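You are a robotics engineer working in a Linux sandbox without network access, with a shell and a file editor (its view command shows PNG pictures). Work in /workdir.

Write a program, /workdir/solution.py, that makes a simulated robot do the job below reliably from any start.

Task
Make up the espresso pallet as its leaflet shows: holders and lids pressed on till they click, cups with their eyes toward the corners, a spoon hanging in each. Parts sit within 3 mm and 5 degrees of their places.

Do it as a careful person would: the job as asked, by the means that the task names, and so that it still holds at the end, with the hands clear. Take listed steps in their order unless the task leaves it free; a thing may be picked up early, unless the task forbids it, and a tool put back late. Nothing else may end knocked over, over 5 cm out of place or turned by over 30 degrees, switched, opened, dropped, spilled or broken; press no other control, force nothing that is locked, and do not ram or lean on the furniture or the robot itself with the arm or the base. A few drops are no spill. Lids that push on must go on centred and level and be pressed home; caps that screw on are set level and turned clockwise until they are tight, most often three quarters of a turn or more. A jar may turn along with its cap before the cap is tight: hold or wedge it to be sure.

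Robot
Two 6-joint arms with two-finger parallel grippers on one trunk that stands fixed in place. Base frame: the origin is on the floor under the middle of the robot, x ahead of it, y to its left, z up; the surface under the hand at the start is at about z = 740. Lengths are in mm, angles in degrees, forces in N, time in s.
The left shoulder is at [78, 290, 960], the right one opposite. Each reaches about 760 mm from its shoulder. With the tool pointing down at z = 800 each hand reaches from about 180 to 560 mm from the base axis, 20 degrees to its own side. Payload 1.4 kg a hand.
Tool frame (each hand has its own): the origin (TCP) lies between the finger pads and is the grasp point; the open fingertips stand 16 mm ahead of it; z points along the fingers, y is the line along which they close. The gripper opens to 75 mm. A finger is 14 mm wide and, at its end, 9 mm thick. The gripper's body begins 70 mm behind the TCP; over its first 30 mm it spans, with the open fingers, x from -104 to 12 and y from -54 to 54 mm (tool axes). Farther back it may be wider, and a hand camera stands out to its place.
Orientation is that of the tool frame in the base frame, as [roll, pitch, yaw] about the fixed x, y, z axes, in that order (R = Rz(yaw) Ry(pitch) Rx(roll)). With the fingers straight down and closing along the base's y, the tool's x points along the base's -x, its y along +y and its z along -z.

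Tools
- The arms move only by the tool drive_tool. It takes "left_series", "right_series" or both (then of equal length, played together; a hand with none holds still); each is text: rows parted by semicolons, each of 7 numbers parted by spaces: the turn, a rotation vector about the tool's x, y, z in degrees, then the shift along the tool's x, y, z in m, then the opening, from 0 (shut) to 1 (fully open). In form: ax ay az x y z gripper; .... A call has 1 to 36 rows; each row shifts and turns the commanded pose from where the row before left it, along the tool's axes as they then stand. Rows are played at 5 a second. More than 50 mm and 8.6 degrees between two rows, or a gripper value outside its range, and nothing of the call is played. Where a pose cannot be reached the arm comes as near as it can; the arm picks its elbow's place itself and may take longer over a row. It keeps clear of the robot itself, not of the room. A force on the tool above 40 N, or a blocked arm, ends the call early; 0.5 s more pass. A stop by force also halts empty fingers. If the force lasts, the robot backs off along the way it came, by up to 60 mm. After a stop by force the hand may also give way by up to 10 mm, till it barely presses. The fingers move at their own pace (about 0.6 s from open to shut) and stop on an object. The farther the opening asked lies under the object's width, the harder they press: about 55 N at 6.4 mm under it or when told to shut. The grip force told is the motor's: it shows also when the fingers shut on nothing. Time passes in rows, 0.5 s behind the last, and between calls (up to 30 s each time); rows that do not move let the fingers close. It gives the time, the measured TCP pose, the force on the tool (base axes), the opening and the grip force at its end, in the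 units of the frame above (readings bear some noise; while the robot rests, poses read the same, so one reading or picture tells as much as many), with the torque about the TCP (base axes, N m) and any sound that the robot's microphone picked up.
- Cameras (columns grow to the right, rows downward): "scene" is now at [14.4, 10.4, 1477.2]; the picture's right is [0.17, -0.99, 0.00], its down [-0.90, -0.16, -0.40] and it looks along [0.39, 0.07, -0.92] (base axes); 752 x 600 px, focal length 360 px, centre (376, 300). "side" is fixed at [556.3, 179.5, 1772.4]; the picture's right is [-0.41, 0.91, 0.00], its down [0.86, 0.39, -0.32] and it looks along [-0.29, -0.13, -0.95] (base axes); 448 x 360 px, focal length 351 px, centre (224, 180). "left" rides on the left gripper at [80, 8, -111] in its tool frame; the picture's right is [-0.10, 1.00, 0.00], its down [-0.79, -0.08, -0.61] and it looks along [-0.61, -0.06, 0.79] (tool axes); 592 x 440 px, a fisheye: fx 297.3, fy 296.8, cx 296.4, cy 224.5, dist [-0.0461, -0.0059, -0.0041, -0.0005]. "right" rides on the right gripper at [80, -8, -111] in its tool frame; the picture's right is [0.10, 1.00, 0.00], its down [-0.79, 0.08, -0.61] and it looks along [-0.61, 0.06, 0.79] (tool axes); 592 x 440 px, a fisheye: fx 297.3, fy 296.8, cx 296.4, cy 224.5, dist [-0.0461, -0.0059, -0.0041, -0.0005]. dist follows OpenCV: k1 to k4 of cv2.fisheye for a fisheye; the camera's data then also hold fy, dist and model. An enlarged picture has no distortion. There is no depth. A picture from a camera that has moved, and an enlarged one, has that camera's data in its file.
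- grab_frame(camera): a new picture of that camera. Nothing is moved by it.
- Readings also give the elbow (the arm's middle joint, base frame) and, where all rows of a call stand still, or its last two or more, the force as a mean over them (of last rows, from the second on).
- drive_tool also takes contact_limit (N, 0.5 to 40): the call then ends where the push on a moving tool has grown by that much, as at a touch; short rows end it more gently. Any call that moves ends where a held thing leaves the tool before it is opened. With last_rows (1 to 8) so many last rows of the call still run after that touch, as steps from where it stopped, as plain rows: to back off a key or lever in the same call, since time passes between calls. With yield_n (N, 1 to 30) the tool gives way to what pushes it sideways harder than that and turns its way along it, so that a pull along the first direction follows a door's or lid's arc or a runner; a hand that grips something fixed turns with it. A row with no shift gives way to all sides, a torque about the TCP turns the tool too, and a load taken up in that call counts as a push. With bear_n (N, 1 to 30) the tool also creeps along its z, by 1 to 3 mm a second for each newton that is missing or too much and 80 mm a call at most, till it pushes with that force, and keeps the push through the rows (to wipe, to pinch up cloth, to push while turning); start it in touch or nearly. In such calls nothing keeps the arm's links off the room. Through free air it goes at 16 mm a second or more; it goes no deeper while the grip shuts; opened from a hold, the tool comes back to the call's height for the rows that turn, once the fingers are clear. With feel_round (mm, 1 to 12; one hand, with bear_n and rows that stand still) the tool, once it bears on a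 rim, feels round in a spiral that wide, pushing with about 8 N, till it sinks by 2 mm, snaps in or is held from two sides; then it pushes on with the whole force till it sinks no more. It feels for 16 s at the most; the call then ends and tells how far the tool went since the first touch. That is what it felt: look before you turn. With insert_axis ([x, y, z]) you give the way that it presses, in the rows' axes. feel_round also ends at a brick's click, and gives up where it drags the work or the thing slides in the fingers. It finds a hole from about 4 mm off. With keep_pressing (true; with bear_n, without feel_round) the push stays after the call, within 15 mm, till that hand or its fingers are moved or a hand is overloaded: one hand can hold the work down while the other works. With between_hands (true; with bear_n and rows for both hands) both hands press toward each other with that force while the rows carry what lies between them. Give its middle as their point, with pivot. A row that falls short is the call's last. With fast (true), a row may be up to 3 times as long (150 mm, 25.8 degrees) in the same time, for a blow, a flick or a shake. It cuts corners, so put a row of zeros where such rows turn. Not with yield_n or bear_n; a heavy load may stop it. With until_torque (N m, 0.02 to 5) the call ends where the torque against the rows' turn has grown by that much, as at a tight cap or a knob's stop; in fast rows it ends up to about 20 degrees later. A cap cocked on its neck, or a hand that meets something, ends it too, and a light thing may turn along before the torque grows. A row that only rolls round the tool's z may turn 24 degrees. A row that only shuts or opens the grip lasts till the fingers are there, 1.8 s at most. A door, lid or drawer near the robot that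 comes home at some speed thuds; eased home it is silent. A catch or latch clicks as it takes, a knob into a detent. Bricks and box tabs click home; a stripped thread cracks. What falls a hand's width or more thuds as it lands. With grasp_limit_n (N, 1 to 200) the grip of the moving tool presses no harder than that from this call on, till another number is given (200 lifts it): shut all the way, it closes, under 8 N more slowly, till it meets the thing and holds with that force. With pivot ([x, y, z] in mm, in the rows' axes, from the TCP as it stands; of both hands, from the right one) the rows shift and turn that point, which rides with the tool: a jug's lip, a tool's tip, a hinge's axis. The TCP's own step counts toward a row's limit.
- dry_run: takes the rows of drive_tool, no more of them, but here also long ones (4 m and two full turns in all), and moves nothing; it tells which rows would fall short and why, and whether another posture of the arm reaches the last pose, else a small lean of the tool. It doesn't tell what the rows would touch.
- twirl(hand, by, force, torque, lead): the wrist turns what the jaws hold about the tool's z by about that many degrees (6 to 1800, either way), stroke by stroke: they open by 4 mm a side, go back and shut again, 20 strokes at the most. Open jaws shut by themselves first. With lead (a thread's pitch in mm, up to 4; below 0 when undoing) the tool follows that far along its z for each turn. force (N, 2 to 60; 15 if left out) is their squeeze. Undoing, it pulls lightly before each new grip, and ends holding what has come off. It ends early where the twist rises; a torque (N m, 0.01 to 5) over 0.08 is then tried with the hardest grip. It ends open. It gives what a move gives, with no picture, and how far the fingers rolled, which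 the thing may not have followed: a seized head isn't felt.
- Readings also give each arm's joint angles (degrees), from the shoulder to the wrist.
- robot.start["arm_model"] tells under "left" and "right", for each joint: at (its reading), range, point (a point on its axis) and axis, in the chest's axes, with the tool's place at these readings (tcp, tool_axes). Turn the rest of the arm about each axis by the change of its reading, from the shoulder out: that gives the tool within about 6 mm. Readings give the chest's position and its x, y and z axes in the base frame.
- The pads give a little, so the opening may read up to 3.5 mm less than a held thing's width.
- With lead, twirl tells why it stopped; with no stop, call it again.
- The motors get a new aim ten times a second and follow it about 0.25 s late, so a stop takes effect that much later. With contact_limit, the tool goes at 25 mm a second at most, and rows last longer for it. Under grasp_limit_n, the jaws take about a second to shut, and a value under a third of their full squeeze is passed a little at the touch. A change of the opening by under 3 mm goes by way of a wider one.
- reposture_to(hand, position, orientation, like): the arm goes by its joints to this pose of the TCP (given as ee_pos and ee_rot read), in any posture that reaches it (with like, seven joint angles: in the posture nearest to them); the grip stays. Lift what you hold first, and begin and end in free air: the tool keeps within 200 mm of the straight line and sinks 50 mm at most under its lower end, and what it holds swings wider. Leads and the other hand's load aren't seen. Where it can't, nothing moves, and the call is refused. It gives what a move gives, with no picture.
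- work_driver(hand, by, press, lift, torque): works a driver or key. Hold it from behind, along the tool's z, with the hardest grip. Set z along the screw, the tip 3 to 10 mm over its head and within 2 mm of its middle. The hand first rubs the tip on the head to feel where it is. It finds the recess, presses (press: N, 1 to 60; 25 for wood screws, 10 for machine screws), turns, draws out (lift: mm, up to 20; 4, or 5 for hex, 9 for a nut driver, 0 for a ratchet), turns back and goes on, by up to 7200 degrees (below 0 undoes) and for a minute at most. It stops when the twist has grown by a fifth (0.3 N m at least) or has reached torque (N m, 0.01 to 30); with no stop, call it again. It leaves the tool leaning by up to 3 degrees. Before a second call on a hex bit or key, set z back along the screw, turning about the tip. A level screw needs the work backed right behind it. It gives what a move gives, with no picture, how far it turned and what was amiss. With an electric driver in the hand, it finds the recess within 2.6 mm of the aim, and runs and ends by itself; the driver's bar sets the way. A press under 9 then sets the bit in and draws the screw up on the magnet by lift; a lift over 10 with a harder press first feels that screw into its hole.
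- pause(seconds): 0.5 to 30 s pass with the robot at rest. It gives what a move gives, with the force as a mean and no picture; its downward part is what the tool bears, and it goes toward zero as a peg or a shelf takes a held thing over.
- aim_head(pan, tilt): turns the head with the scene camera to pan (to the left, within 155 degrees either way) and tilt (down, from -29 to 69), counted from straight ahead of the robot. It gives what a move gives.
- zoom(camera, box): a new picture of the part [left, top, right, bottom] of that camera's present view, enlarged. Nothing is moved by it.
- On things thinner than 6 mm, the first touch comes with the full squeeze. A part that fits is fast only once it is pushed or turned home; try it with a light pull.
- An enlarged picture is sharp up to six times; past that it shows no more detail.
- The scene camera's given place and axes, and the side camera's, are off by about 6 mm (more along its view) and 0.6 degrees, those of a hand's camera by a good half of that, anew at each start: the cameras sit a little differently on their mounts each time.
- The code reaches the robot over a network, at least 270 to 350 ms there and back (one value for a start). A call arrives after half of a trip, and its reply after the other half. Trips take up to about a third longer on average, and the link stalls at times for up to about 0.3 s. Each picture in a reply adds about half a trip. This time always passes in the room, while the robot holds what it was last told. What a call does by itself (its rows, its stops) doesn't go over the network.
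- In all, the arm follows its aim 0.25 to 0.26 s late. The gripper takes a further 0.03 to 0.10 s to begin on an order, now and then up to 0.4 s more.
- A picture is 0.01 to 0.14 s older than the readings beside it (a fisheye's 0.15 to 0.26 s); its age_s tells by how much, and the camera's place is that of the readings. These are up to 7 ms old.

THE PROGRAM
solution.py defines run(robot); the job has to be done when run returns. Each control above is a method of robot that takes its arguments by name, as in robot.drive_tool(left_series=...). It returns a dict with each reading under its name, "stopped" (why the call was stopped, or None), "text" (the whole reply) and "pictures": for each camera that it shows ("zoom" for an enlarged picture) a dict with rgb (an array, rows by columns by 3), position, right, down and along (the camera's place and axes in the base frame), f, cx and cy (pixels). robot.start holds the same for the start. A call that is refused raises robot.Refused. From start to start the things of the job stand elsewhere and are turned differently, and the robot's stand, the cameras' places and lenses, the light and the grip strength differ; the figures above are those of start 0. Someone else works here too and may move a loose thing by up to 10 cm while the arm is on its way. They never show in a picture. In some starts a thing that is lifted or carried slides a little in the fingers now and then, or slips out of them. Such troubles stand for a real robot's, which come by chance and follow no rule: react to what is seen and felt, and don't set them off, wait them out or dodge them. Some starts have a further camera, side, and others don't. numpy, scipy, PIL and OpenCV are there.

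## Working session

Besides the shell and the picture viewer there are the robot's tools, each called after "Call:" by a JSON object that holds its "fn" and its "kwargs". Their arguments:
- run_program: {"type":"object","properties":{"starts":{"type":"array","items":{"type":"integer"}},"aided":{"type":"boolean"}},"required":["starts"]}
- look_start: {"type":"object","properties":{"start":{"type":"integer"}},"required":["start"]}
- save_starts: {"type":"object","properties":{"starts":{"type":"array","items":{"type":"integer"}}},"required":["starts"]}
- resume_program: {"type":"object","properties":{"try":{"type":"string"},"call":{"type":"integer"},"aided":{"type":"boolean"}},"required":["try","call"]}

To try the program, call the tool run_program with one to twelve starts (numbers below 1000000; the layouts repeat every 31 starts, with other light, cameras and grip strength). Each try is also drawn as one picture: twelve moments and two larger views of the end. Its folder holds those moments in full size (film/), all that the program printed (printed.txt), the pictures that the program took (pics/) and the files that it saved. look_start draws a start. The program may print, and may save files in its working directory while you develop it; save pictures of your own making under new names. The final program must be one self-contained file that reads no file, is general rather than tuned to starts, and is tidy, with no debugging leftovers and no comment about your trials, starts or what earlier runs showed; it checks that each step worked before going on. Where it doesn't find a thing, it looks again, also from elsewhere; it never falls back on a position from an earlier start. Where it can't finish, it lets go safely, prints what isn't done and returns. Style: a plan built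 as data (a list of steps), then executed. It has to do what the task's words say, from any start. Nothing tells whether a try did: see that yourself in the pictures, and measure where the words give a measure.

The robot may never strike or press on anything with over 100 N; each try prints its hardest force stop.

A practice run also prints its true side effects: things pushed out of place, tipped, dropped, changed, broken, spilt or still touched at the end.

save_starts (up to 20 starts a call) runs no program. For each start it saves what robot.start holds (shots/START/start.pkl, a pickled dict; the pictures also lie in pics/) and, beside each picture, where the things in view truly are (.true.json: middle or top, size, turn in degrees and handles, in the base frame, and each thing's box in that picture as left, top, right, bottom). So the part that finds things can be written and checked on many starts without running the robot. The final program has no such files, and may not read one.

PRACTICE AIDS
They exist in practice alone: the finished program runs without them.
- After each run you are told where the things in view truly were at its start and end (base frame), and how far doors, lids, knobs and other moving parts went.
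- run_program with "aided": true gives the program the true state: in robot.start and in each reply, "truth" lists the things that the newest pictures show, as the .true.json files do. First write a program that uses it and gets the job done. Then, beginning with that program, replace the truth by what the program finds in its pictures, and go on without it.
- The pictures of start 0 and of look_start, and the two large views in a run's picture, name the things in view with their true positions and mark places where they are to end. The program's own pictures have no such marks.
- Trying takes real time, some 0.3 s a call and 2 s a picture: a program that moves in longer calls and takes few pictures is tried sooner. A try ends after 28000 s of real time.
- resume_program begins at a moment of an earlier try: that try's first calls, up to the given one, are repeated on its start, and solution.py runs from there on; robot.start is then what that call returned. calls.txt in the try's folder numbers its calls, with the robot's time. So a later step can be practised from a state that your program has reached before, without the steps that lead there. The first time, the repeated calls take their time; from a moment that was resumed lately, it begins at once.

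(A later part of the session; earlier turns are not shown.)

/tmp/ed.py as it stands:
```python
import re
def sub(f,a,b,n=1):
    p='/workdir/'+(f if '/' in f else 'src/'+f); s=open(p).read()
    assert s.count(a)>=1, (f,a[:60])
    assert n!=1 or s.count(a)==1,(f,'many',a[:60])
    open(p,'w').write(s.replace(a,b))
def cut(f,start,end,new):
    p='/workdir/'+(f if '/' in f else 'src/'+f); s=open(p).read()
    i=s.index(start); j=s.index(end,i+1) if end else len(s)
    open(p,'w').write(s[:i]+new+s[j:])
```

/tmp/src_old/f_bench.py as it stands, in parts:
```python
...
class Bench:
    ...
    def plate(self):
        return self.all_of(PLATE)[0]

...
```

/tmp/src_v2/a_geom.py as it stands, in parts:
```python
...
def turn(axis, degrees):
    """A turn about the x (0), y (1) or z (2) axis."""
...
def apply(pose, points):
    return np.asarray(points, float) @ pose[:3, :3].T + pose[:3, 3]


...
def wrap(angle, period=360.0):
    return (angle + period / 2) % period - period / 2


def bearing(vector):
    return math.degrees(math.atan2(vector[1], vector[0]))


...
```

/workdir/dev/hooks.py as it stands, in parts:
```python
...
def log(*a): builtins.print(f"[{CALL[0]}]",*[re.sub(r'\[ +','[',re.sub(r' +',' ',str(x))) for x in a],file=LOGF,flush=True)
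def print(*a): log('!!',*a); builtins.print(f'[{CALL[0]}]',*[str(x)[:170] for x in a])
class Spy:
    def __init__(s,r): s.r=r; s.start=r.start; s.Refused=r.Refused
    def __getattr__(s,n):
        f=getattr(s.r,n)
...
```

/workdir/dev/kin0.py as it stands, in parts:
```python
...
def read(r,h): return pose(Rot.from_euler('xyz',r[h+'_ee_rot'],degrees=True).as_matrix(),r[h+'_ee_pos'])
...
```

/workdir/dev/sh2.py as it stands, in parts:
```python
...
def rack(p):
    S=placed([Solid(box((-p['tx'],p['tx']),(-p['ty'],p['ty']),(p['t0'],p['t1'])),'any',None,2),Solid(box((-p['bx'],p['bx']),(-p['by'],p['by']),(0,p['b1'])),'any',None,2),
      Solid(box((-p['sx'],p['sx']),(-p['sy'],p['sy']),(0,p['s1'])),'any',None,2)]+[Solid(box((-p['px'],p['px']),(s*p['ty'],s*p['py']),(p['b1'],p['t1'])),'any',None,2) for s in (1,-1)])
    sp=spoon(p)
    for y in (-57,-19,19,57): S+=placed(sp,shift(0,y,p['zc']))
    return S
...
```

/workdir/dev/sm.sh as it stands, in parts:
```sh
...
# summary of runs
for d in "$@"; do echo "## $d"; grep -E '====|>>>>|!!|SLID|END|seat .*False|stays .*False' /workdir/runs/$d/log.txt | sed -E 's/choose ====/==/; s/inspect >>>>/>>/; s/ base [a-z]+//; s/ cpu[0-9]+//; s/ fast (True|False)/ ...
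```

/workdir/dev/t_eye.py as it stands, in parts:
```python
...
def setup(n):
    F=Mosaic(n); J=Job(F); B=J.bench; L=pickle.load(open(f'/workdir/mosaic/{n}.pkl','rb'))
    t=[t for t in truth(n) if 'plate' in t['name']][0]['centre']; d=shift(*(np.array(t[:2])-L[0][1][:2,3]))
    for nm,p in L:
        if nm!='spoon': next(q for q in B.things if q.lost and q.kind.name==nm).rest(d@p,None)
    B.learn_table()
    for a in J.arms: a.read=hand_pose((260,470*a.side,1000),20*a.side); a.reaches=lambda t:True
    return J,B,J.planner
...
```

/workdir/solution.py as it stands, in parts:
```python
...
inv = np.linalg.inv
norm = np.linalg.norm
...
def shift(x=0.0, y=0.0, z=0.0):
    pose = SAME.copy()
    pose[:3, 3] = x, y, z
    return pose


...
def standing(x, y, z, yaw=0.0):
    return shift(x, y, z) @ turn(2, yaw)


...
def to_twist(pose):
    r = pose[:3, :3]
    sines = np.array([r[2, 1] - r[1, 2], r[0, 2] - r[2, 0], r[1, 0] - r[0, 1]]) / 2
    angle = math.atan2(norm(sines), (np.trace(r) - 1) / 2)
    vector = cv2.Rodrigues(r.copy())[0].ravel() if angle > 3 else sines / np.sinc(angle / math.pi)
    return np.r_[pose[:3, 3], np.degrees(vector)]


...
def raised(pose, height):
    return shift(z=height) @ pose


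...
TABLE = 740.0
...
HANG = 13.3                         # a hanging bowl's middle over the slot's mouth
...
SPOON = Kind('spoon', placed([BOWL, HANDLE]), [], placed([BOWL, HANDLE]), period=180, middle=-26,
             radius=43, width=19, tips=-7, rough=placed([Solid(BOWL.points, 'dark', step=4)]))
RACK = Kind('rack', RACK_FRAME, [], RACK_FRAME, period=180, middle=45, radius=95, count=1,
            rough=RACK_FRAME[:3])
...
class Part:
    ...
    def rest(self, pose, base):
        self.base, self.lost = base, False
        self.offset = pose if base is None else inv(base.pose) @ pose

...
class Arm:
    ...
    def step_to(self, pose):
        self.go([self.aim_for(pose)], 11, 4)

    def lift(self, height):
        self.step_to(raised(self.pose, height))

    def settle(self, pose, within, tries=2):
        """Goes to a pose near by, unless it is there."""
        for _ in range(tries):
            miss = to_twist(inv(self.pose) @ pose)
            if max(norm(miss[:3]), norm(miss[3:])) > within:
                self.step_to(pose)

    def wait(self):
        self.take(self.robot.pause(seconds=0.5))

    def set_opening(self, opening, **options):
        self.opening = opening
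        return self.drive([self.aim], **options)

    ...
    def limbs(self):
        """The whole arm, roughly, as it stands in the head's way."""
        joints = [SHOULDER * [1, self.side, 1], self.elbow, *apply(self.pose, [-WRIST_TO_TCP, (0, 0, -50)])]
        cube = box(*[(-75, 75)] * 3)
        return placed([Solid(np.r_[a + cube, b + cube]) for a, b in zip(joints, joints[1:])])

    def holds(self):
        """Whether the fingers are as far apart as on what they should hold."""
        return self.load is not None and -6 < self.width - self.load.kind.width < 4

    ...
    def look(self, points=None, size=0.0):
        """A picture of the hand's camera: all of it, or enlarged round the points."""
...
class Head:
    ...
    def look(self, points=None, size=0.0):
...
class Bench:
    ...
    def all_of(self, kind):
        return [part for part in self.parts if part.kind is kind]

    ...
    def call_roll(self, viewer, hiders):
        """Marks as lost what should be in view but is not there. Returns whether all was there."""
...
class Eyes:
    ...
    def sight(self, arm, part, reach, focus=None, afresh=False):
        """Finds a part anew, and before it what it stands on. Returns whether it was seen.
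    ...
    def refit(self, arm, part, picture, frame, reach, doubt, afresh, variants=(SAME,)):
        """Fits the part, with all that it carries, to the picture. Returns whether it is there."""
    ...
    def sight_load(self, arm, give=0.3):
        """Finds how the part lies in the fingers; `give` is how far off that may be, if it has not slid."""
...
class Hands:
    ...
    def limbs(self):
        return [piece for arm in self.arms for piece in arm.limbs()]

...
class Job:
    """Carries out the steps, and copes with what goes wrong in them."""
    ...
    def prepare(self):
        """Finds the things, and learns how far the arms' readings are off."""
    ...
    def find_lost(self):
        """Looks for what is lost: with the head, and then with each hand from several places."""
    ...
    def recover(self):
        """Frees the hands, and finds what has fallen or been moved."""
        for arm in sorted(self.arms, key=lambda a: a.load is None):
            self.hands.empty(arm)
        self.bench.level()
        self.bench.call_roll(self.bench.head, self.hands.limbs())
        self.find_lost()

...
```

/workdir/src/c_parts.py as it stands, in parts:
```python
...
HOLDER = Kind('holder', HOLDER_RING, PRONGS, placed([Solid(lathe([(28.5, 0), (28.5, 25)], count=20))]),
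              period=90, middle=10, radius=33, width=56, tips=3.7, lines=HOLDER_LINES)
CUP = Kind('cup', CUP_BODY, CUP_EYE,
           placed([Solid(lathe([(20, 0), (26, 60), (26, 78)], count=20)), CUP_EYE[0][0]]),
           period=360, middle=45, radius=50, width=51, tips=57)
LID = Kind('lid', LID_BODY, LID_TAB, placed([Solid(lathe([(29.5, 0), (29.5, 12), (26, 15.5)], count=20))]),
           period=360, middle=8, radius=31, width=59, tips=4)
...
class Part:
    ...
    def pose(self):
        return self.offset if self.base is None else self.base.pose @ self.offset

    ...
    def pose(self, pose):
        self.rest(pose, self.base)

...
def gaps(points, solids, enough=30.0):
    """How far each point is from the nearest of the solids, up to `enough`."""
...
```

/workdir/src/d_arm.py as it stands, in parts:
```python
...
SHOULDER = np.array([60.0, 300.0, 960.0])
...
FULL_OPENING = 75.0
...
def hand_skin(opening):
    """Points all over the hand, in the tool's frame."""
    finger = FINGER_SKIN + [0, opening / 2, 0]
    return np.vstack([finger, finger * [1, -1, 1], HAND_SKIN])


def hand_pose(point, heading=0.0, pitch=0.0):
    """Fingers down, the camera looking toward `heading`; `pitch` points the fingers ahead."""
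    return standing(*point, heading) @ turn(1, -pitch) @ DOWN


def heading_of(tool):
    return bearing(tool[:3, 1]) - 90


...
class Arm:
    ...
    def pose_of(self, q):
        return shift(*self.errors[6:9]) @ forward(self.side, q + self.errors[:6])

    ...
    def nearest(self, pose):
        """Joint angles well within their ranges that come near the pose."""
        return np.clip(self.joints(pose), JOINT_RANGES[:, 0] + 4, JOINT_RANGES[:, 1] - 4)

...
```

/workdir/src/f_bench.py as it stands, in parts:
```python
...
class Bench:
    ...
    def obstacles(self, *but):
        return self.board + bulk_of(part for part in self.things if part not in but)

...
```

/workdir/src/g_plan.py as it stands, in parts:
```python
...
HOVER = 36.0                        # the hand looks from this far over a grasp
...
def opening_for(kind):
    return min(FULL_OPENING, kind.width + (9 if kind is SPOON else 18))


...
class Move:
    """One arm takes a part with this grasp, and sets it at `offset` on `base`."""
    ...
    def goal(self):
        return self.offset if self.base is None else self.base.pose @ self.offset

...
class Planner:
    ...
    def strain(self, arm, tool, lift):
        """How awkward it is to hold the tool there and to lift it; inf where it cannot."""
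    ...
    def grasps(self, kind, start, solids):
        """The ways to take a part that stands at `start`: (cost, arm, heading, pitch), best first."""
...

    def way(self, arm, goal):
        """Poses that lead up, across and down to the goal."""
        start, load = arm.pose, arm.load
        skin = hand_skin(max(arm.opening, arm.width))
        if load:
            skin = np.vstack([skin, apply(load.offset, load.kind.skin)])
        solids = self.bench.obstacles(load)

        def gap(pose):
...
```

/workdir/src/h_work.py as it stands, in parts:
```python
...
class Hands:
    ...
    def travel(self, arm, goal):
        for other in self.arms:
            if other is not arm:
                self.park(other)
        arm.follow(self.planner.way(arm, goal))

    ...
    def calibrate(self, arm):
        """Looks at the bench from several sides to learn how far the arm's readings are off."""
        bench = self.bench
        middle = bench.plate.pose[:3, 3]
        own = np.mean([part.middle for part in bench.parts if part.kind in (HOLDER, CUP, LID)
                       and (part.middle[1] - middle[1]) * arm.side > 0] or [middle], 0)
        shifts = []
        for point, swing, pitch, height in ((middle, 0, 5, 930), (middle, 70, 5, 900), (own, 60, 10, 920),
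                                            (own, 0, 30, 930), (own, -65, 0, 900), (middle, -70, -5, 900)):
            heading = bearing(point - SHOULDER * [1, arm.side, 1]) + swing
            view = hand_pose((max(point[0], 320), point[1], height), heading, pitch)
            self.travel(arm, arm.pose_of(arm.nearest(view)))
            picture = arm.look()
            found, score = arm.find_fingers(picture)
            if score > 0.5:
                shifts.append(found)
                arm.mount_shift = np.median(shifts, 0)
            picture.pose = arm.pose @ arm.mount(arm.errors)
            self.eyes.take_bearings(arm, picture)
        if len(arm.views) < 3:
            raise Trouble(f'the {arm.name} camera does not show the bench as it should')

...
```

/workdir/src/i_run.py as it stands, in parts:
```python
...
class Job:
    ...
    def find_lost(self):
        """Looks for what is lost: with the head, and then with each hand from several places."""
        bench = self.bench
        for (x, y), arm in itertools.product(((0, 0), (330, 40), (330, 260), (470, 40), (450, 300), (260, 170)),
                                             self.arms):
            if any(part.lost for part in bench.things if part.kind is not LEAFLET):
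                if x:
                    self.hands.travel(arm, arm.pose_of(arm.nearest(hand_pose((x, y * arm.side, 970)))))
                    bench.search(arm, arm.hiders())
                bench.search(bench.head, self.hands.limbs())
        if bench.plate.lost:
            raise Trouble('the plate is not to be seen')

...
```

View /tmp/m.png

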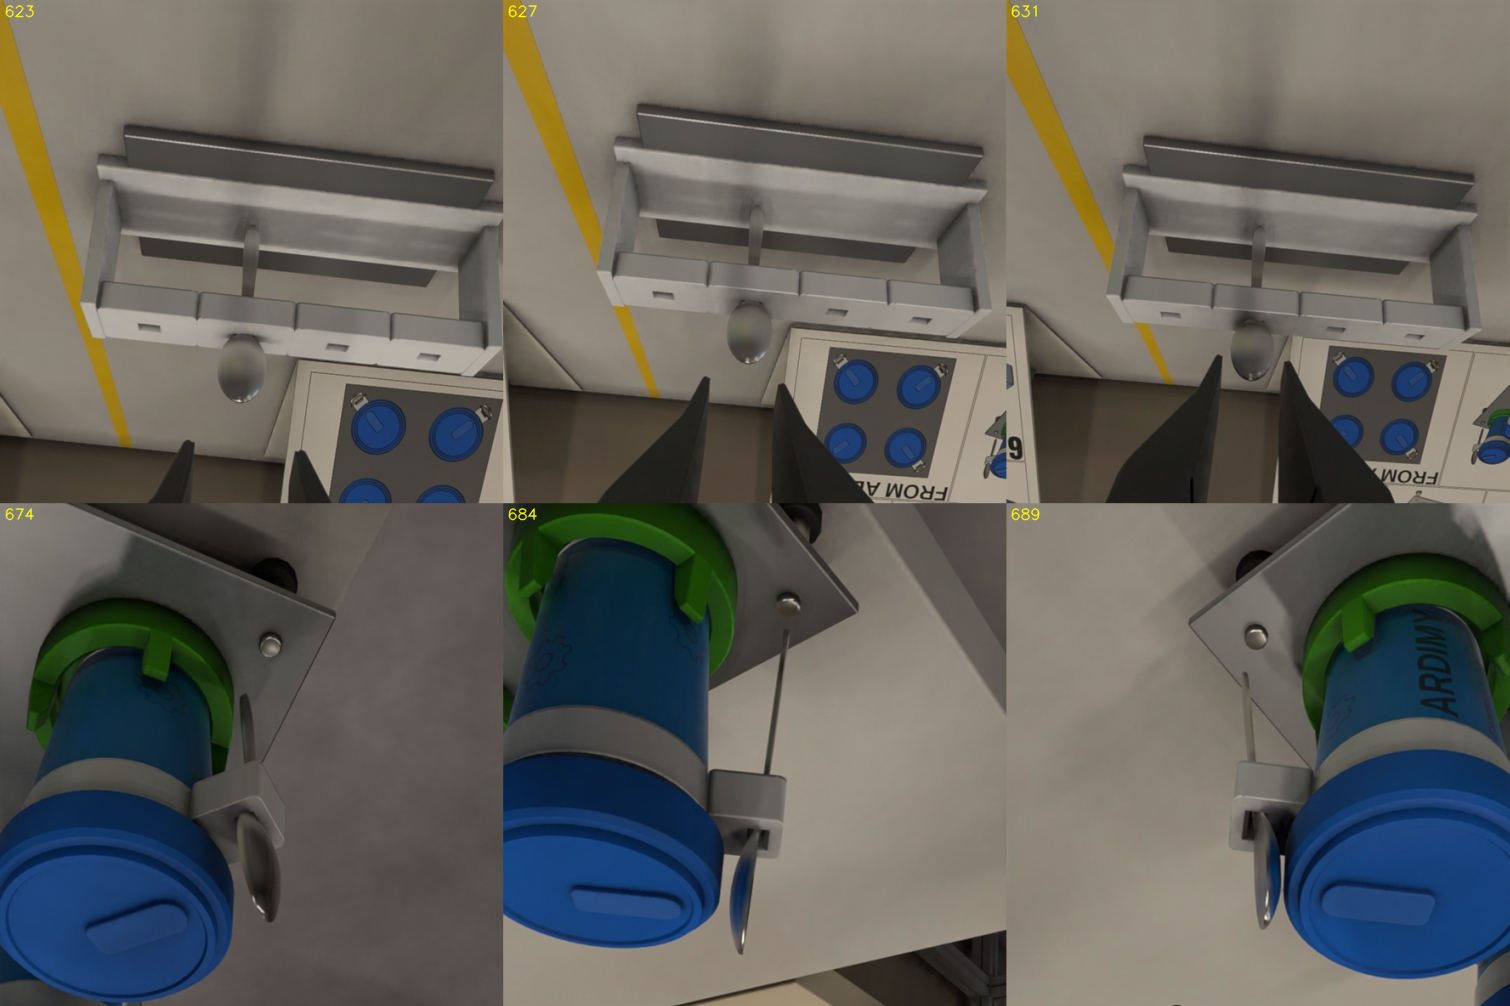

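```bash
cd /workdir && rm -rf /tmp/src_v3 && cp -r src /tmp/src_v3 && cat dev/build.py && python3 - <<'E'
exec(open('/tmp/ed.py').read())
sub('g_plan.py','''    def way(self, arm, goal):''','''    def overlook(self, arm, point, heading, pitch=0.0):
        """A pose well over all things that the arm can reach, as near as may be to the one asked for."""
        solids, skin = self.bench.obstacles(), hand_skin(FULL_OPENING)
        for lean, swing in sorted(itertools.product((0, -12, 12, 24, 36), (0, -25, 25, -50, 50)), key=norm):
            tool = hand_pose(point, heading + swing, pitch + lean)
            if self.strain(arm, tool, 0) < np.inf and gaps(apply(tool, skin), solids, 50.0).min() > 40:
                return tool
        return None

    def way(self, arm, goal):''')
sub('h_work.py','''            view = hand_pose((max(point[0], 320), point[1], height), heading, pitch)
            self.travel(arm, arm.pose_of(arm.nearest(view)))
''','''            point = np.r_[np.clip(point[0], 320, 460), point[1], height]
            view = self.planner.overlook(arm, point, heading, pitch)
            if view is None:
                continue
            self.travel(arm, view)
''')
sub('i_run.py','''                if x:
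                    self.hands.travel(arm, arm.pose_of(arm.nearest(hand_pose((x, y * arm.side, 970)))))
''','''                view = self.planner.overlook(arm, (x, y * arm.side, 960), 0) if x else None
                if view is not None:
                    self.hands.travel(arm, view)
''')
E
cat > /tmp/t_cal.py <<'E'
exec(open('/workdir/dev/t_eye.py').read().split("if __name__")[0])
for n in range(12):
    J,B,Pn=setup(n); out=f'{n}'
    for arm in J.arms:
        middle=B.plate.pose[:3,3]
        own=np.mean([p.middle for p in B.parts if p.kind in (HOLDER,CUP,LID) and (p.middle[1]-middle[1])*arm.side>0] or [middle],0)
        out+=' | '
        for point, swing, pitch, height in ((middle, 0, 5, 930), (middle, 70, 5, 900), (own, 60, 10, 920),(own, 0, 30, 930), (own, -65, 0, 900), (middle, -70, -5, 900)):
            heading = bearing(point - SHOULDER * [1, arm.side, 1]) + swing
            point = np.r_[np.clip(point[0], 320, 460), point[1], height]
            v=Pn.overlook(arm,point,heading,pitch)
            out+=' None' if v is None else f' {wrap(heading_of(v)-heading)+swing:.0f}/{math.degrees(math.asin((turn(2,-heading_of(v))@v)[0,2])):.0f}'
    print(out)
E
python3 /tmp/t_cal.py
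```

```text
import sys,glob
src=''.join(open(f).read() for f in sorted(glob.glob('/workdir/src/[a-z]_*.py')))
for f in sys.argv[1:]: src+='\n'+open(f).read()
open('/workdir/solution.py','w').write(src.rstrip('\n')+'\n')
0 |  0/5 70/5 60/10 0/30 -65/0 -70/-5 |  0/5 70/5 60/10 0/30 -65/0 -70/-5
1 |  0/5 70/5 60/10 0/30 -65/0 -70/-5 |  0/29 45/29 60/10 0/30 -65/0 -70/31
2 |  0/5 70/5 60/10 0/30 -65/0 -70/-5 |  0/29 45/29 60/10 0/30 -65/0 -45/31
3 |  0/5 70/5 60/10 0/30 -65/0 -70/-5 |  0/17 70/17 60/10 0/30 -65/0 -70/7
4 |  0/5 70/5 60/10 0/30 -65/0 -70/-5 |  0/41 45/41 60/10 0/30 -65/0 None
5 |  0/17 70/17 60/10 0/30 -65/0 -70/7 |  0/17 70/17 60/10 0/30 -65/0 -70/7
6 |  0/5 70/5 60/10 0/30 -65/0 -70/-5 |  0/29 70/29 60/10 0/30 -65/0 -45/19
7 |  0/5 70/5 60/10 0/30 -65/0 -70/-5 |  0/17 70/17 60/10 0/30 -65/0 -70/19
8 |  0/5 70/5 60/10 0/30 -65/0 -70/-5 |  0/17 70/17 60/10 0/30 -65/0 -70/19
9 |  0/5 70/5 60/10 0/30 -65/0 -70/-5 |  0/17 70/5 60/10 0/30 -65/0 -70/7
10 |  0/5 70/5 60/10 0/30 -65/0 -70/-5 |  0/17 70/5 60/10 0/30 -65/0 -70/7
11 |  0/5 70/5 60/10 0/30 -65/0 -70/-5 |  0/29 45/29 60/10 0/30 -65/0 -45/31
```

```bash
cd /workdir && python3 - <<'E'
exec(open('/tmp/ed.py').read())
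sub('g_plan.py','''        for lean, swing in sorted(itertools.product((0, -12, 12, 24, 36), (0, -25, 25, -50, 50)), key=norm):
            tool = hand_pose(point, heading + swing, pitch + lean)
''','''        for lean, swing in sorted(itertools.product((0, -10, 10, 20, 30), (0, -25, 25, -50, 50)), key=norm):
            tool = standing(*point[:2], TABLE, heading + swing) @ turn(1, -lean) \\
                @ hand_pose((0, 0, point[2] - TABLE), 0, pitch)
''')
E
python3 /tmp/t_cal.py
cat > dev/exp_spoon.py <<'E'
import random
def tr(part):
    T=[t for t in TRUTH[0] if 'spoon' in t['name']]
    if not T: return 'none'
    t=min(T,key=lambda t:norm(np.array(t['centre'][:2])-part.pose[:2,3])); r=[q for q in TRUTH[0] if 'rack' in q['name']]
    return f"T{t['tilt']} y{wrap(t['yaw']-Y0[0],180):.0f} c{[int(v) for v in t['centre']]}" if Y0 else t['yaw']
Y0=[]
def exp_run(robot):
    J=Job(robot); J.prepare(); H,E,B,Pn=J.hands,J.eyes,J.bench,J.planner; rack=B.all_of(RACK)[0]
    B.call_roll(B.head,H.limbs()); J.find_lost()
    (cost,arm,heading,pitch),part=min(((g,s) for s in B.all_of(SPOON) for g in Pn.grasps(SPOON,s.pose,B.obstacles(s))[:1]),key=lambda x:x[0][0])
    move=Move(arm,part,heading,pitch,rack,part.seat); log('EXP',arm.name,heading,pitch)
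    arm.opening=opening_for(SPOON); H.travel(arm,raised(part.pose@move.grasp,HOVER))
    try: E.sight(arm,part,14)
    except Trouble:
        J.recover(); H.travel(arm,raised(part.pose@move.grasp,HOVER)); E.sight(arm,part,14)
    Y0.append(tr(part)); arm.settle(raised(part.pose@move.grasp,20),1); E.sight(arm,part,4)
    V=[('full',1),('relax',1),('guide',3),('guide',15),('relax',15),('press',-1.5),('relax',6),('relax',0)]
    rnd=random.Random(int(rack.pose[0,3])); seq=[]
    for k in range(6): rnd.shuffle(V); seq+=V
    for mode,h in seq:
        if LAST['t']>1080: break
        try:
            arm.settle(part.pose@move.grasp,1.3)
            arm.set_opening(0,grasp_limit_n=200)
            start,tool=part.pose,arm.pose; part.rest(start,arm); part.offset=shift(y=-part.offset[1,3])@part.offset; arm.load=part
            arm.step_to(shift(*start[:3,2]*(max(h,3)+4))@tool)
            E.sight_load(arm,1.5); arm.step_to(raised(move.goal,max(h,3)+3)@inv(part.offset))
            E.sight(arm,rack,3,move.goal[:3,3]); E.sight_load(arm,0.6); held=tr(part)
            if mode in('relax','press'): arm.set_opening(0,grasp_limit_n=2 if mode=='relax' else 1); arm.wait()
            w=arm.width
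            arm.step_to(raised(move.goal,h)@inv(part.offset)); est=to_twist(inv(move.goal)@part.pose); F=arm.push
            if mode=='guide': arm.set_opening(20.4); arm.wait(); w=arm.width
            arm.load=None; arm.set_opening(opening_for(SPOON)); part.rest(move.goal,rack)
            arm.lift(20-h); E.sight(arm,rack,3,move.goal[:3,3])
            E.refit(arm,part,arm.look(part.middle,51),part.pose@shift(z=-HANG),3,(1,1,1,5,5,4),True,[turn(0,a) for a in (0,-5,5)])
            log('RES',mode,h,'w',w,'F',F,'est',est,'held',held,'->',tr(part),'seen',to_twist(inv(move.goal@shift(z=-HANG))@part.pose@shift(z=-HANG)))
            if norm(to_twist(inv(move.goal)@part.pose)[:3])>5: part.rest(move.goal,rack)
        except Trouble as e:
            log('TROUBLE',e)
            if arm.holds(): arm.step_to(raised(move.goal,3)@inv(part.offset))
            arm.load=None; arm.set_opening(opening_for(SPOON)); part.rest(move.goal,rack); rack.lost=False; arm.lift(20)
_run=exp_run
E
python3 dev/build.py dev/hooks.py dev/exp_spoon.py && python3 -c "import ast;ast.parse(open('solution.py').read())" && ls dev/CK
```

```text
0 |  0/5 70/5 60/10 0/30 -65/0 -70/-5 |  0/5 70/5 60/10 0/30 -65/0 -70/-5
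1 |  0/5 70/5 60/10 0/30 -65/0 -70/-5 |  0/15 70/25 60/10 0/30 -65/0 -70/25
2 |  0/5 70/5 60/10 0/30 -65/0 -70/-5 |  0/25 70/35 60/10 0/30 -65/0 -45/15
3 |  0/5 70/5 60/10 0/30 -65/0 -70/-5 |  0/15 70/15 60/10 0/30 -65/0 -70/5
4 |  0/5 70/5 60/10 0/30 -65/0 -70/-5 |  0/25 45/35 60/10 0/30 -65/0 -45/25
5 |  0/15 70/15 60/10 0/30 -65/0 -70/5 |  0/15 70/15 60/10 0/30 -65/0 -70/5
6 |  0/5 70/5 60/10 0/30 -65/0 -70/-5 |  0/15 70/25 60/10 0/30 -65/0 -70/15
7 |  0/5 70/5 60/10 0/30 -65/0 -70/-5 |  0/15 70/15 60/10 0/30 -65/0 -70/15
8 |  0/5 70/5 60/10 0/30 -65/0 -70/-5 |  0/15 70/15 60/10 0/30 -65/0 -70/15
9 |  0/5 70/5 60/10 0/30 -65/0 -70/-5 |  0/15 70/5 60/10 0/30 -65/0 -70/5
10 |  0/5 70/5 60/10 0/30 -65/0 -70/-5 |  0/15 70/5 60/10 0/30 -65/0 -70/5
11 |  0/5 70/5 60/10 0/30 -65/0 -70/-5 |  0/15 70/35 60/10 0/30 -65/0 -70/25
ls: cannot access 'dev/CK': No such file or directory
```

Call:
{"fn": "run_program", "kwargs": {"starts": [0,1,9,3], "aided": true}}

```text
start 0: the program ran to its end; ended at 953 s after 616 calls; force stops 0; side effects: none; picture: runs/018_start0/film.png
truly, at the start (base frame, mm): pallet plate middle [235.0, 50.0, 756.0], turned -85.0 degrees; espresso cup middle [212.0, 211.0, 779.0], turned 21.0 degrees; mocha spoon middle [488.0, -71.0, 789.0], turned 170.0 degrees; espresso cup middle [242.0, 318.0, 779.0], turned -113.0 degrees; mocha spoon middle [481.0, -108.0, 789.0], turned 170.0 degrees; espresso cup middle [312.0, 217.0, 779.0], turned -64.0 degrees; mocha spoon middle [474.0, -146.0, 789.0], turned 170.0 degrees; espresso cup middle [433.0, 369.0, 779.0], turned -88.0 degrees; mocha spoon middle [467.0, -183.0, 789.0], turned 170.0 degrees; cup holder middle [217.0, -129.0, 752.0], turned -65.0 degrees; espresso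 lid middle [517.0, 325.0, 748.0], turned -93.0 degrees; cup holder middle [202.0, -234.0, 752.0], turned 125.0 degrees; espresso lid middle [331.0, 313.0, 748.0], turned 75.0 degrees; cup holder middle [361.0, -155.0, 752.0], turned 107.0 degrees; espresso lid middle [463.0, 123.0, 748.0], turned -152.0 degrees; cup holder middle [396.0, -278.0, 752.0], turned -117.0 degrees
truly, at the end (base frame, mm): pallet plate middle [235.0, 50.0, 756.0], turned -85.0 degrees; espresso cup middle [212.0, 211.0, 779.0], turned 21.0 degrees; mocha spoon middle [490.0, -70.0, 789.0], turned 172.0 degrees; espresso cup middle [242.0, 318.0, 779.0], turned -113.0 degrees; mocha spoon middle [484.0, -108.0, 789.0], turned 172.0 degrees; espresso cup middle [312.0, 217.0, 779.0], turned -64.0 degrees; mocha spoon middle [479.0, -146.0, 789.0], turned 172.0 degrees; espresso cup middle [433.0, 369.0, 779.0], turned -88.0 degrees; mocha spoon middle [474.0, -183.0, 789.0], turned 172.0 degrees; cup holder middle [217.0, -129.0, 752.0], turned -65.0 degrees; espresso lid middle [517.0, 325.0, 748.0], turned -93.0 degrees; cup holder middle [202.0, -234.0, 752.0], turned 125.0 degrees; espresso lid middle [331.0, 313.0, 748.0], turned 75.0 degrees; cup holder middle [361.0, -155.0, 752.0], turned 107.0 degrees; espresso lid middle [463.0, 123.0, 748.0], turned -152.0 degrees; cup holder middle [396.0, -278.0, 752.0], turned -117.0 degrees

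start 1: the program ran to its end; ended at 219 s after 77 calls; force stops 0; side effects: esp spoon4 is still touched; picture: runs/018_start1/film.png
truly, at the start (base frame, mm): pallet plate middle [417.0, 87.0, 756.0], turned 84.0 degrees; espresso cup middle [360.0, 277.0, 779.0], turned -169.0 degrees; mocha spoon middle [504.0, -103.0, 789.0], turned -169.0 degrees; espresso cup middle [361.0, 370.0, 779.0], turned -176.0 degrees; mocha spoon middle [511.0, -141.0, 789.0], turned -169.0 degrees; espresso cup middle [467.0, 247.0, 779.0], turned 166.0 degrees; mocha spoon middle [519.0, -178.0, 789.0], turned -169.0 degrees; espresso cup middle [464.0, 350.0, 779.0], turned -141.0 degrees; mocha spoon middle [526.0, -215.0, 789.0], turned -169.0 degrees; cup holder middle [409.0, -71.0, 752.0], turned 114.0 degrees; espresso lid middle [571.0, 379.0, 748.0], turned 150.0 degrees; cup holder middle [310.0, -138.0, 752.0], turned 140.0 degrees; espresso lid middle [629.0, 284.0, 748.0], turned 26.0 degrees; cup holder middle [678.0, -211.0, 752.0], turned -92.0 degrees; espresso lid middle [579.0, 168.0, 748.0], turned 116.0 degrees; cup holder middle [410.0, -196.0, 752.0], turned 19.0 degrees
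truly, at the end (base frame, mm): pallet plate middle [417.0, 87.0, 756.0], turned 84.0 degrees; espresso cup middle [360.0, 277.0, 779.0], turned -169.0 degrees; mocha spoon middle [509.0, -106.0, 789.0], turned -163.0 degrees; espresso cup middle [361.0, 370.0, 779.0], turned -176.0 degrees; mocha spoon middle [519.0, -143.0, 789.0], turned -164.0 degrees; espresso cup middle [467.0, 247.0, 779.0], turned 166.0 degrees; mocha spoon middle [530.0, -179.0, 789.0], turned -164.0 degrees; espresso cup middle [464.0, 350.0, 779.0], turned -141.0 degrees; mocha spoon middle [540.0, -215.0, 803.0], turned -169.0 degrees; cup holder middle [409.0, -71.0, 752.0], turned 114.0 degrees; espresso lid middle [571.0, 379.0, 748.0], turned 150.0 degrees; cup holder middle [310.0, -138.0, 752.0], turned 140.0 degrees; espresso lid middle [629.0, 284.0, 748.0], turned 26.0 degrees; cup holder middle [678.0, -211.0, 752.0], turned -92.0 degrees; espresso lid middle [579.0, 168.0, 748.0], turned 116.0 degrees; cup holder middle [410.0, -196.0, 752.0], turned 19.0 degrees
[77] File "solution.py", line 766, in go
    raise Trouble(f'the {self.name} arm was stopped: {reason}')
<run_path>.Trouble: the right arm was stopped: out of reach

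start 9: the program ran to its end; ended at 842 s after 523 calls; force stops 0; side effects: none; picture: runs/018_start9/film.png
truly, at the start (base frame, mm): pallet plate middle [295.0, 103.0, 756.0], turned -95.0 degrees; espresso cup middle [260.0, 273.0, 779.0], turned -178.0 degrees; mocha spoon middle [482.0, -42.0, 789.0], turned 179.0 degrees; espresso cup middle [293.0, 356.0, 779.0], turned 34.0 degrees; mocha spoon middle [481.0, -80.0, 789.0], turned 179.0 degrees; espresso cup middle [365.0, 252.0, 779.0], turned 173.0 degrees; mocha spoon middle [481.0, -118.0, 789.0], turned 179.0 degrees; espresso cup middle [427.0, 364.0, 779.0], turned -52.0 degrees; mocha spoon middle [480.0, -156.0, 789.0], turned 179.0 degrees; cup holder middle [540.0, -232.0, 752.0], turned -180.0 degrees; espresso lid middle [565.0, 362.0, 748.0], turned 152.0 degrees; cup holder middle [272.0, -142.0, 752.0], turned 42.0 degrees; espresso lid middle [485.0, 261.0, 748.0], turned 50.0 degrees; cup holder middle [280.0, -46.0, 752.0], turned 143.0 degrees; espresso lid middle [541.0, 160.0, 748.0], turned -133.0 degrees; cup holder middle [376.0, -191.0, 752.0], turned 83.0 degrees
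truly, at the end (base frame, mm): pallet plate middle [295.0, 103.0, 756.0], turned -95.0 degrees; espresso cup middle [260.0, 273.0, 779.0], turned -178.0 degrees; mocha spoon middle [482.0, -43.0, 789.0], turned -178.0 degrees; espresso cup middle [293.0, 356.0, 779.0], turned 34.0 degrees; mocha spoon middle [483.0, -82.0, 789.0], turned -178.0 degrees; espresso cup middle [365.0, 252.0, 779.0], turned 173.0 degrees; mocha spoon middle [484.0, -120.0, 789.0], turned -178.0 degrees; espresso cup middle [427.0, 364.0, 779.0], turned -52.0 degrees; mocha spoon middle [485.0, -157.0, 789.0], turned -177.0 degrees; cup holder middle [540.0, -232.0, 752.0], turned -180.0 degrees; espresso lid middle [565.0, 362.0, 748.0], turned 152.0 degrees; cup holder middle [272.0, -142.0, 752.0], turned 42.0 degrees; espresso lid middle [485.0, 261.0, 748.0], turned 50.0 degrees; cup holder middle [280.0, -46.0, 752.0], turned 143.0 degrees; espresso lid middle [541.0, 160.0, 748.0], turned -133.0 degrees; cup holder middle [376.0, -191.0, 752.0], turned 83.0 degrees

start 3: the program ran to its end; ended at 453 s after 251 calls; force stops 0; side effects: esp spoon4 is still touched; picture: runs/018_start3/film.png
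truly, at the start (base frame, mm): pallet plate middle [315.0, 110.0, 756.0], turned -90.0 degrees; espresso cup middle [263.0, 245.0, 779.0], turned 165.0 degrees; mocha spoon middle [533.0, -30.0, 789.0], turned 176.0 degrees; espresso cup middle [304.0, 362.0, 779.0], turned -9.0 degrees; mocha spoon middle [530.0, -68.0, 789.0], turned 176.0 degrees; espresso cup middle [408.0, 294.0, 779.0], turned 168.0 degrees; mocha spoon middle [527.0, -106.0, 789.0], turned 176.0 degrees; espresso cup middle [398.0, 381.0, 779.0], turned -91.0 degrees; mocha spoon middle [524.0, -144.0, 789.0], turned 176.0 degrees; cup holder middle [243.0, -69.0, 752.0], turned -173.0 degrees; espresso lid middle [525.0, 354.0, 748.0], turned -102.0 degrees; cup holder middle [401.0, -42.0, 752.0], turned -113.0 degrees; espresso lid middle [526.0, 263.0, 748.0], turned -147.0 degrees; cup holder middle [443.0, -238.0, 752.0], turned 17.0 degrees; espresso lid middle [518.0, 173.0, 748.0], turned -81.0 degrees; cup holder middle [305.0, -176.0, 752.0], turned -8.0 degrees
truly, at the end (base frame, mm): pallet plate middle [315.0, 110.0, 756.0], turned -90.0 degrees; espresso cup middle [263.0, 245.0, 779.0], turned 165.0 degrees; mocha spoon middle [535.0, -31.0, 790.0], turned 177.0 degrees; espresso cup middle [304.0, 362.0, 779.0], turned -9.0 degrees; mocha spoon middle [532.0, -69.0, 790.0], turned 177.0 degrees; espresso cup middle [408.0, 294.0, 779.0], turned 168.0 degrees; mocha spoon middle [530.0, -107.0, 790.0], turned 177.0 degrees; espresso cup middle [398.0, 381.0, 779.0], turned -91.0 degrees; mocha spoon middle [528.0, -145.0, 798.0], turned 176.0 degrees; cup holder middle [243.0, -69.0, 752.0], turned -173.0 degrees; espresso lid middle [525.0, 354.0, 748.0], turned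 -102.0 degrees; cup holder middle [401.0, -42.0, 752.0], turned -113.0 degrees; espresso lid middle [526.0, 263.0, 748.0], turned -147.0 degrees; cup holder middle [443.0, -238.0, 752.0], turned 17.0 degrees; espresso lid middle [518.0, 173.0, 748.0], turned -81.0 degrees; cup holder middle [305.0, -176.0, 752.0], turned -8.0 degrees
[251] File "solution.py", line 766, in go
    raise Trouble(f'the {self.name} arm was stopped: {reason}')
<run_path>.Trouble: the right arm was stopped: out of reach
```

```bash
cd /workdir; for s in 0 9 3 1; do echo "# $s"; grep -E 'EXP|TROUBLE' runs/018_start$s/log.txt | head -5; grep -E 'RES' runs/018_start$s/log.txt | sed -E 's/^\[[0-9]+\] RES //; s/c\[[^]]*\]//g' | sort -s -k1,2 | cut -c1-150; done
```

```text
# 0
[56] EXP right 0 8
[272] TROUBLE the spoon does not lie in the fingers as it should
[281] TROUBLE the rack is not where it was
[291] TROUBLE the rack is not where it was
[300] TROUBLE the rack is not where it was
full 1 w 16.7 F 0.4 est [0.3 -0.5 2. -0.1 -0.2 0.1] held T3 y-1  -> T4 y0  seen [0. -0.1 0.1 -1.4 -3.4 0.2]
full 1 w 16.5 F 0.2 est [-2. 0.5 1.4 -0.1 0.4 -0. ] held T1 y0  -> T4 y-1  seen [0.3 -0.1 0.1 0.2 -2.8 -0.2]
guide 15 w 20.5 F -0.7 est [0.3 -0.4 14.6 -0.3 0.1 -0.2] held T2 y0  -> T4 y-1  seen [0.1 0.8 0.2 3.3 -1.7 0.4]
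guide 15 w 20.4 F 1.1 est [-0.2 0.2 15.8 -0.1 0.1 0. ] held T1 y0  -> T3 y0  seen [0.5 -0.1 0.2 0.3 -1.6 0.6]
guide 3 w 20.5 F 1.0 est [-0.1 0.6 4. -0.1 -0.1 0. ] held T1 y0  -> T2 y5  seen [0.2 -0.1 0.1 0.2 -1.2 2.8]
guide 3 w 20.6 F 1.7 est [-0.1 -0.7 5.3 0.3 -0.3 0.1] held T1 y0  -> T8 y0  seen [-0.4 0.5 -0.3 3.4 -2.5 0.1]
press -1.5 w 18.6 F 2.1 est [-0.2 0.8 -0.6 0.3 0.3 0.2] held T2 y1  -> T1 y1  seen [0.4 0.1 0.2 -0.2 0.4 1.1]
relax 0 w 18.3 F 0.6 est [-0.2 -0. 1.5 -0.1 0.2 0.1] held T4 y0  -> T4 y0  seen [0.6 0.5 0.4 2.4 -2.2 0.6]
relax 1 w 18.3 F 0.3 est [-0. 0.4 1.1 -0.2 0. -0.1] held T1 y-1  -> T4 y0  seen [0.3 0.5 0.2 2.6 -2.4 0.3]
relax 1 w 18.4 F -0.9 est [-0.3 -1. 1.4 -0.1 0.2 0. ] held T3 y0  -> T5 y0  seen [0.2 -0.5 0.2 -1.7 -1.3 1.6]
relax 15 w 18.2 F 0.7 est [0.7 -0.8 14.9 -0.2 -0.2 -0.3] held T2 y3  -> T2 y3  seen [0.2 -0.2 0.2 -0.5 -1. 2.6]
relax 15 w 18.3 F 0.6 est [1.1 -0.7 16. -0. -0.2 -0. ] held T2 y0  -> T2 y1  seen [0.2 -0. 0. 0.1 -0.4 1.1]
relax 6 w 18.5 F 1.0 est [-0.9 -1.1 6. -0. -0.1 -0. ] held T1 y-1  -> T8 y0  seen [-1.1 0.3 -0.7 3.8 -3.4 0. ]
relax 6 w 18.4 F 1.0 est [0.5 0.1 6.7 0.1 0. -0.1] held T5 y-1  -> T8 y-1  seen [-0.5 0.2 -0.4 5.1 -3.1 1.1]
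# 9
[48] EXP right 0 8
[127] TROUBLE the spoon does not lie in the fingers as it should
[158] TROUBLE the rack is not where it was
[165] TROUBLE the spoon does not lie in the fingers as it should
[175] TROUBLE the rack is not where it was
full 1 w 16.2 F 1.7 est [0. 0.1 2. 0.4 -0.3 -0.1] held T4 y0  -> T7 y0  seen [-1.1 -0.1 -0.8 -2. -3.3 -0.7]
guide 3 w 20.8 F 1.2 est [0.2 -0.7 3.8 -0.2 0.2 -0.1] held T5 y1  -> T7 y0  seen [-0.9 0.1 -0.6 0.1 -2.9 -0. ]
press -1.5 w 18.5 F 0.0 est [1.6 0.4 -1.1 0.3 -0.3 0. ] held T4 y0  -> T1 y-1  seen [0.2 0.4 0.1 3.1 -0.4 -0.2]
relax 1 w 18.6 F 2.4 est [-0.2 -0.8 2.5 -0.3 0.2 0.2] held T7 y2  -> T6 y-1  seen [-1.1 -0.1 -0.8 -1.2 -3. -1.3]
relax 15 w 18.4 F -1.7 est [-0.2 0.3 14.8 0.2 -0.1 0.2] held T1 y0  -> T5 y3  seen [-1.2 -0.1 -0.8 -1.5 -1.9 0.7]
relax 6 w 18.2 F 1.2 est [-1. 0.2 6.7 -0.1 0.4 0.1] held T5 y4  -> T5 y1  seen [0.1 0. -0. 0.6 -3.5 0.4]
# 3
[49] EXP right 0 16
[250] TROUBLE the right arm was stopped: out of reach
full 1 w 16.3 F 1.7 est [-0.5 0.2 2.4 -0.1 -0.2 -0.3] held T7 y-1  -> T4 y-2  seen [0.4 0.5 0.3 3.5 -0.6 -2.5]
full 1 w 16.5 F 0.0 est [0.8 -0.4 2.9 0. -0.4 0. ] held T3 y0  -> T1 y0  seen [0.8 -0.1 0.7 2.5 0.2 -0.3]
guide 15 w 20.9 F 0.5 est [0.6 -0.8 13.6 0.2 0.5 0. ] held T10 y0  -> T7 y-2  seen [-0.4 0.8 -0.1 6.6 -1.5 0.4]
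guide 3 w 20.4 F 0.2 est [-0.4 -0.3 3.2 -0. 0.1 0. ] held T0 y0  -> T8 y0  seen [-0.9 0.6 -0.8 5.3 -3.3 0.7]
press -1.5 w 18.5 F 2.1 est [1.2 -0.6 0.7 0.1 -0.1 -0.2] held T1 y-1  -> T0 y0  seen [0.3 -0.2 0. 0.2 -0.3 -0.5]
press -1.5 w 18.2 F 0.0 est [0.2 -0.7 0.6 -0. -0.1 -0.2] held T2 y-1  -> T2 y-1  seen [0.4 -0.2 0.1 0.3 -0.7 -1. ]
relax 0 w 18.4 F 3.1 est [-0.5 -0. 1.3 0.2 -0.1 0.2] held T0 y0  -> T2 y0  seen [0.5 -0.5 0.3 0.5 1.5 -0.3]
relax 0 w 18.3 F 1.1 est [-0.2 0.2 1.6 0. -0.2 -0.1] held T2 y0  -> T3 y1  seen [0.4 0. 0.4 1.6 -1.3 0.5]
relax 1 w 18.1 F 0.8 est [0.5 -0.2 2.8 0.1 0. -0. ] held T1 y0  -> T5 y0  seen [0.4 0.6 0.3 4.6 -1.1 -0.1]
relax 15 w 18.5 F 1.1 est [0. 0.4 15.5 -0.1 0.1 0. ] held T0 y-1  -> T5 y0  seen [-0.8 -0. -0.7 1.5 -2.7 -0.1]
relax 15 w 18.3 F 0.3 est [1. -0.6 15.5 0.3 0. -0.2] held T2 y0  -> T7 y-2  seen [0.4 0.8 0.2 6.8 -3.8 -0.8]
relax 6 w 18.6 F -0.7 est [0.4 -0.5 7.1 0.2 0.1 0.2] held T4 y1  -> T7 y-1  seen [-1. -0.1 -0.9 2.5 -3.3 -0.3]
relax 6 w 18.4 F 0.1 est [-0.8 0.5 5.2 0.3 0.1 0.1] held T1 y0  -> T7 y0  seen [-0.6 0.5 -0.3 5.1 -2.4 -1. ]
# 1
[48] EXP right 0 8
[76] TROUBLE the rack is not where it was
press -1.5 w 18.7 F 1.1 est [-0.3 0.1 -0.2 -0.3 0.2 -0.1] held T0 y0  -> T1 y0  seen [-0.2 0.1 0.1 0.8 -0.1 0.2]
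```

```bash
cd /workdir && sed -n '/EXP/,$p' runs/018_start1/log.txt | cut -c1-200 | head -50; sed -n '/^\[11[0-9]\]/,/^\[13[0-9]\]/p' runs/018_start9/log.txt | cut -c1-200 | head -40
```

```text
[48] EXP right 0 8
[50] refit rack True [516.2 -157.1 738.6] y11.3 t0.1 d[-0.3 0.8 -1.4 0.3] 0.86/268 0.87/271 0.86/267
[51] refit spoon True [527.3 -213.1 814. ] y11.3 t0.0 d[-0. -0.1 -0. -0. ] 0.83/44 0.81/43
[54] refit rack True [516. -157.2 738.5] y11.3 t0.2 d[-0.2 -0. -0.1 -0. ] 0.86/286 0.86/288
[55] refit spoon True [527.1 -213. 814. ] y11.4 t0.1 d[-0. -0. 0. 0.1] 0.86/50 0.86/51
[57]  drive {'grasp_limit_n': 200} F [1.9, 0.6, 1.7] z 825.9 w 16.6  
[59] sight_load spoon w16.6 t0.4 d[0.1 0.4 -0.2 -0.5 0. 0.1] 0.57/38 0.49/36 0.29/28 0.79/34
[61] refit rack True [516. -157. 738.5] y11.4 t0.2 d[0. 0.2 -0. 0.2] 0.86/277 0.87/280
[62] sight_load spoon w16.6 t0.2 d[0. -0. -0. -0. 0. 0.] 0.44/27 0.34/24 0.36/30 0.83/35
[63]  drive {'grasp_limit_n': 1} F [6.4, 1.3, 1.6] z 832.4 w 18.2  
[68] refit rack True [516.3 -156.9 739.3] y11.4 t0.2 d[0.3 0.1 0.8 -0. ] 0.84/317 0.84/318
[69] refit spoon True [527.1 -213. 814.7] y11.6 t0.8 d[-0.2 -0.2 0.1 0.2] 0.56/33 0.75/45 0.83/49
[69] RES press -1.5 w 18.7 F 1.1 est [-0.3 0.1 -0.2 -0.3 0.2 -0.1] held T0 y0 c[527, -215, 797] -> T1 y0 c[526, -215, 789] seen [-0.2 0.1 0.1 0.8 -0.1 0.2]
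[71] settle n2 miss [-1. 0.5 -1.6 -0.1 -0. 0.1] 
[72]  drive {'grasp_limit_n': 200} F [-0.5, 0.2, 0.9] z 824.8 w 16.9  
[74] sight_load spoon w16.9 t14.6 d[2.8 -2. 1.3 0.3 -14.2 -0.3] SLID 0.26/19 0.06/4 0.22/18 0.63/19
[76] refit rack False [516.3 -156.9 739.3] y11.4 t0.2 d[0. 0. 0. -0.] 0.28/81
[76] TROUBLE the rack is not where it was
[77]  drive  F [-4.8, -1.3, 0.2] z 837.6 w 16.9  ['right hand out of reach, approached as far as the arm can: row 1 (row 1: joint 4 at its end (1 is at the shoulder); short by 3.0 m']
[77] !! File "solution.py", line 766, in go
 raise Trouble(f'the {self.name} arm was stopped: {reason}')
<run_path>.Trouble: the right arm was stopped: out of reach

[77] ,3]); E.sight_load(arm,0.6); held=tr(part)
 ~~~~~~~^^^^^^^^^^^^^^^^^^^^^^^^^^^^
 File "solution.py", line 1359, in sight
 raise Trouble(f'the {kind.name} is not where it was')
<run_path>.Trouble: the rack is not where it was

During handling of the above exception, another exception occurred:

Traceback (most recent call last):
 File "solution.py", line 1947, in run
 try: _run(Spy(robot))
 ~~~~^^^^^^^^^^^^
 File "solution.py", line 1992, in exp_run
 if arm.holds(): arm.step_to(raised(move.goal,3)@inv(part.offset))
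 ~~~~~~~~~~~^^^^^^^^^^^^^^^^^^^^^^^^^^^^^^^^^^^^^^
 File "solution.py", line 779, in step_to
 self.go([self.aim_for(pose)], 11, 4)
 ~~~~~~~^^^^^^^^^^^^^^^^^^^^^^^^^^^^^
 File "solution.py", line 766, in go
 raise Trouble(f'the {self.name} arm was stopped: {reason}')
<run_path>.Trouble: the right arm was stopped: out of reach

[110]  drive {'grasp_limit_n': 200} F [-3.3, -1.1, 0.1] z 825.5 w 16.8  
[112] sight_load spoon w16.8 t4.9 d[-0.5 -0.2 -0. 0. -0.5 0. ] 0.25/17 0.26/20 0.26/27 0.54/21
[114] refit rack True [493.5 -103.6 737.7] y-1.6 t2.2 d[0.3 -1.4 -0.2 -0.4] 0.62/196 0.65/209
[115] sight_load spoon w16.8 t3.5 d[-0.6 0.4 0.3 -1.3 -2. 0.3] 0.27/17 0.20/14 0.29/26 0.62/21
[116]  drive {'grasp_limit_n': 1} F [-8.5, -3.2, -0.9] z 833.3 w 18.5  
[121] refit rack True [492.6 -103.2 736.9] y-1.1 t3.0 d[-0.9 0.4 -0.8 0.4] 0.57/204 0.53/192
[122] refit spoon True [490.2 -156.8 814.9] y-1.4 t1.5 d[0.1 -0.4 0.1 -0.2] 0.41/21 0.64/34 0.70/37
[122] RES press -1.5 w 18.5 F 0.0 est [1.6 0.4 -1.1 0.3 -0.3 0. ] held T4 y0 c[481, -155, 798] -> T1 y-1 c[481, -156, 789] seen [0.2 0.4 0.1 3.1 -0.4 -0.2]
[125]  drive {'grasp_limit_n': 200} F [-1.1, 0.3, 0.4] z 825.8 w 16.7  
[127] sight_load spoon EXC w16.7 t1.7 d[0. 0. 0. -0. 0. -0.] 0.28/17 0.24/18 0.23/22 0.19/14
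[127] TROUBLE the spoon does not lie in the fingers as it should
[133]  drive {'grasp_limit_n': 200} F [4.6, 1.2, 1.0] z 825.6 w 16.6  
```

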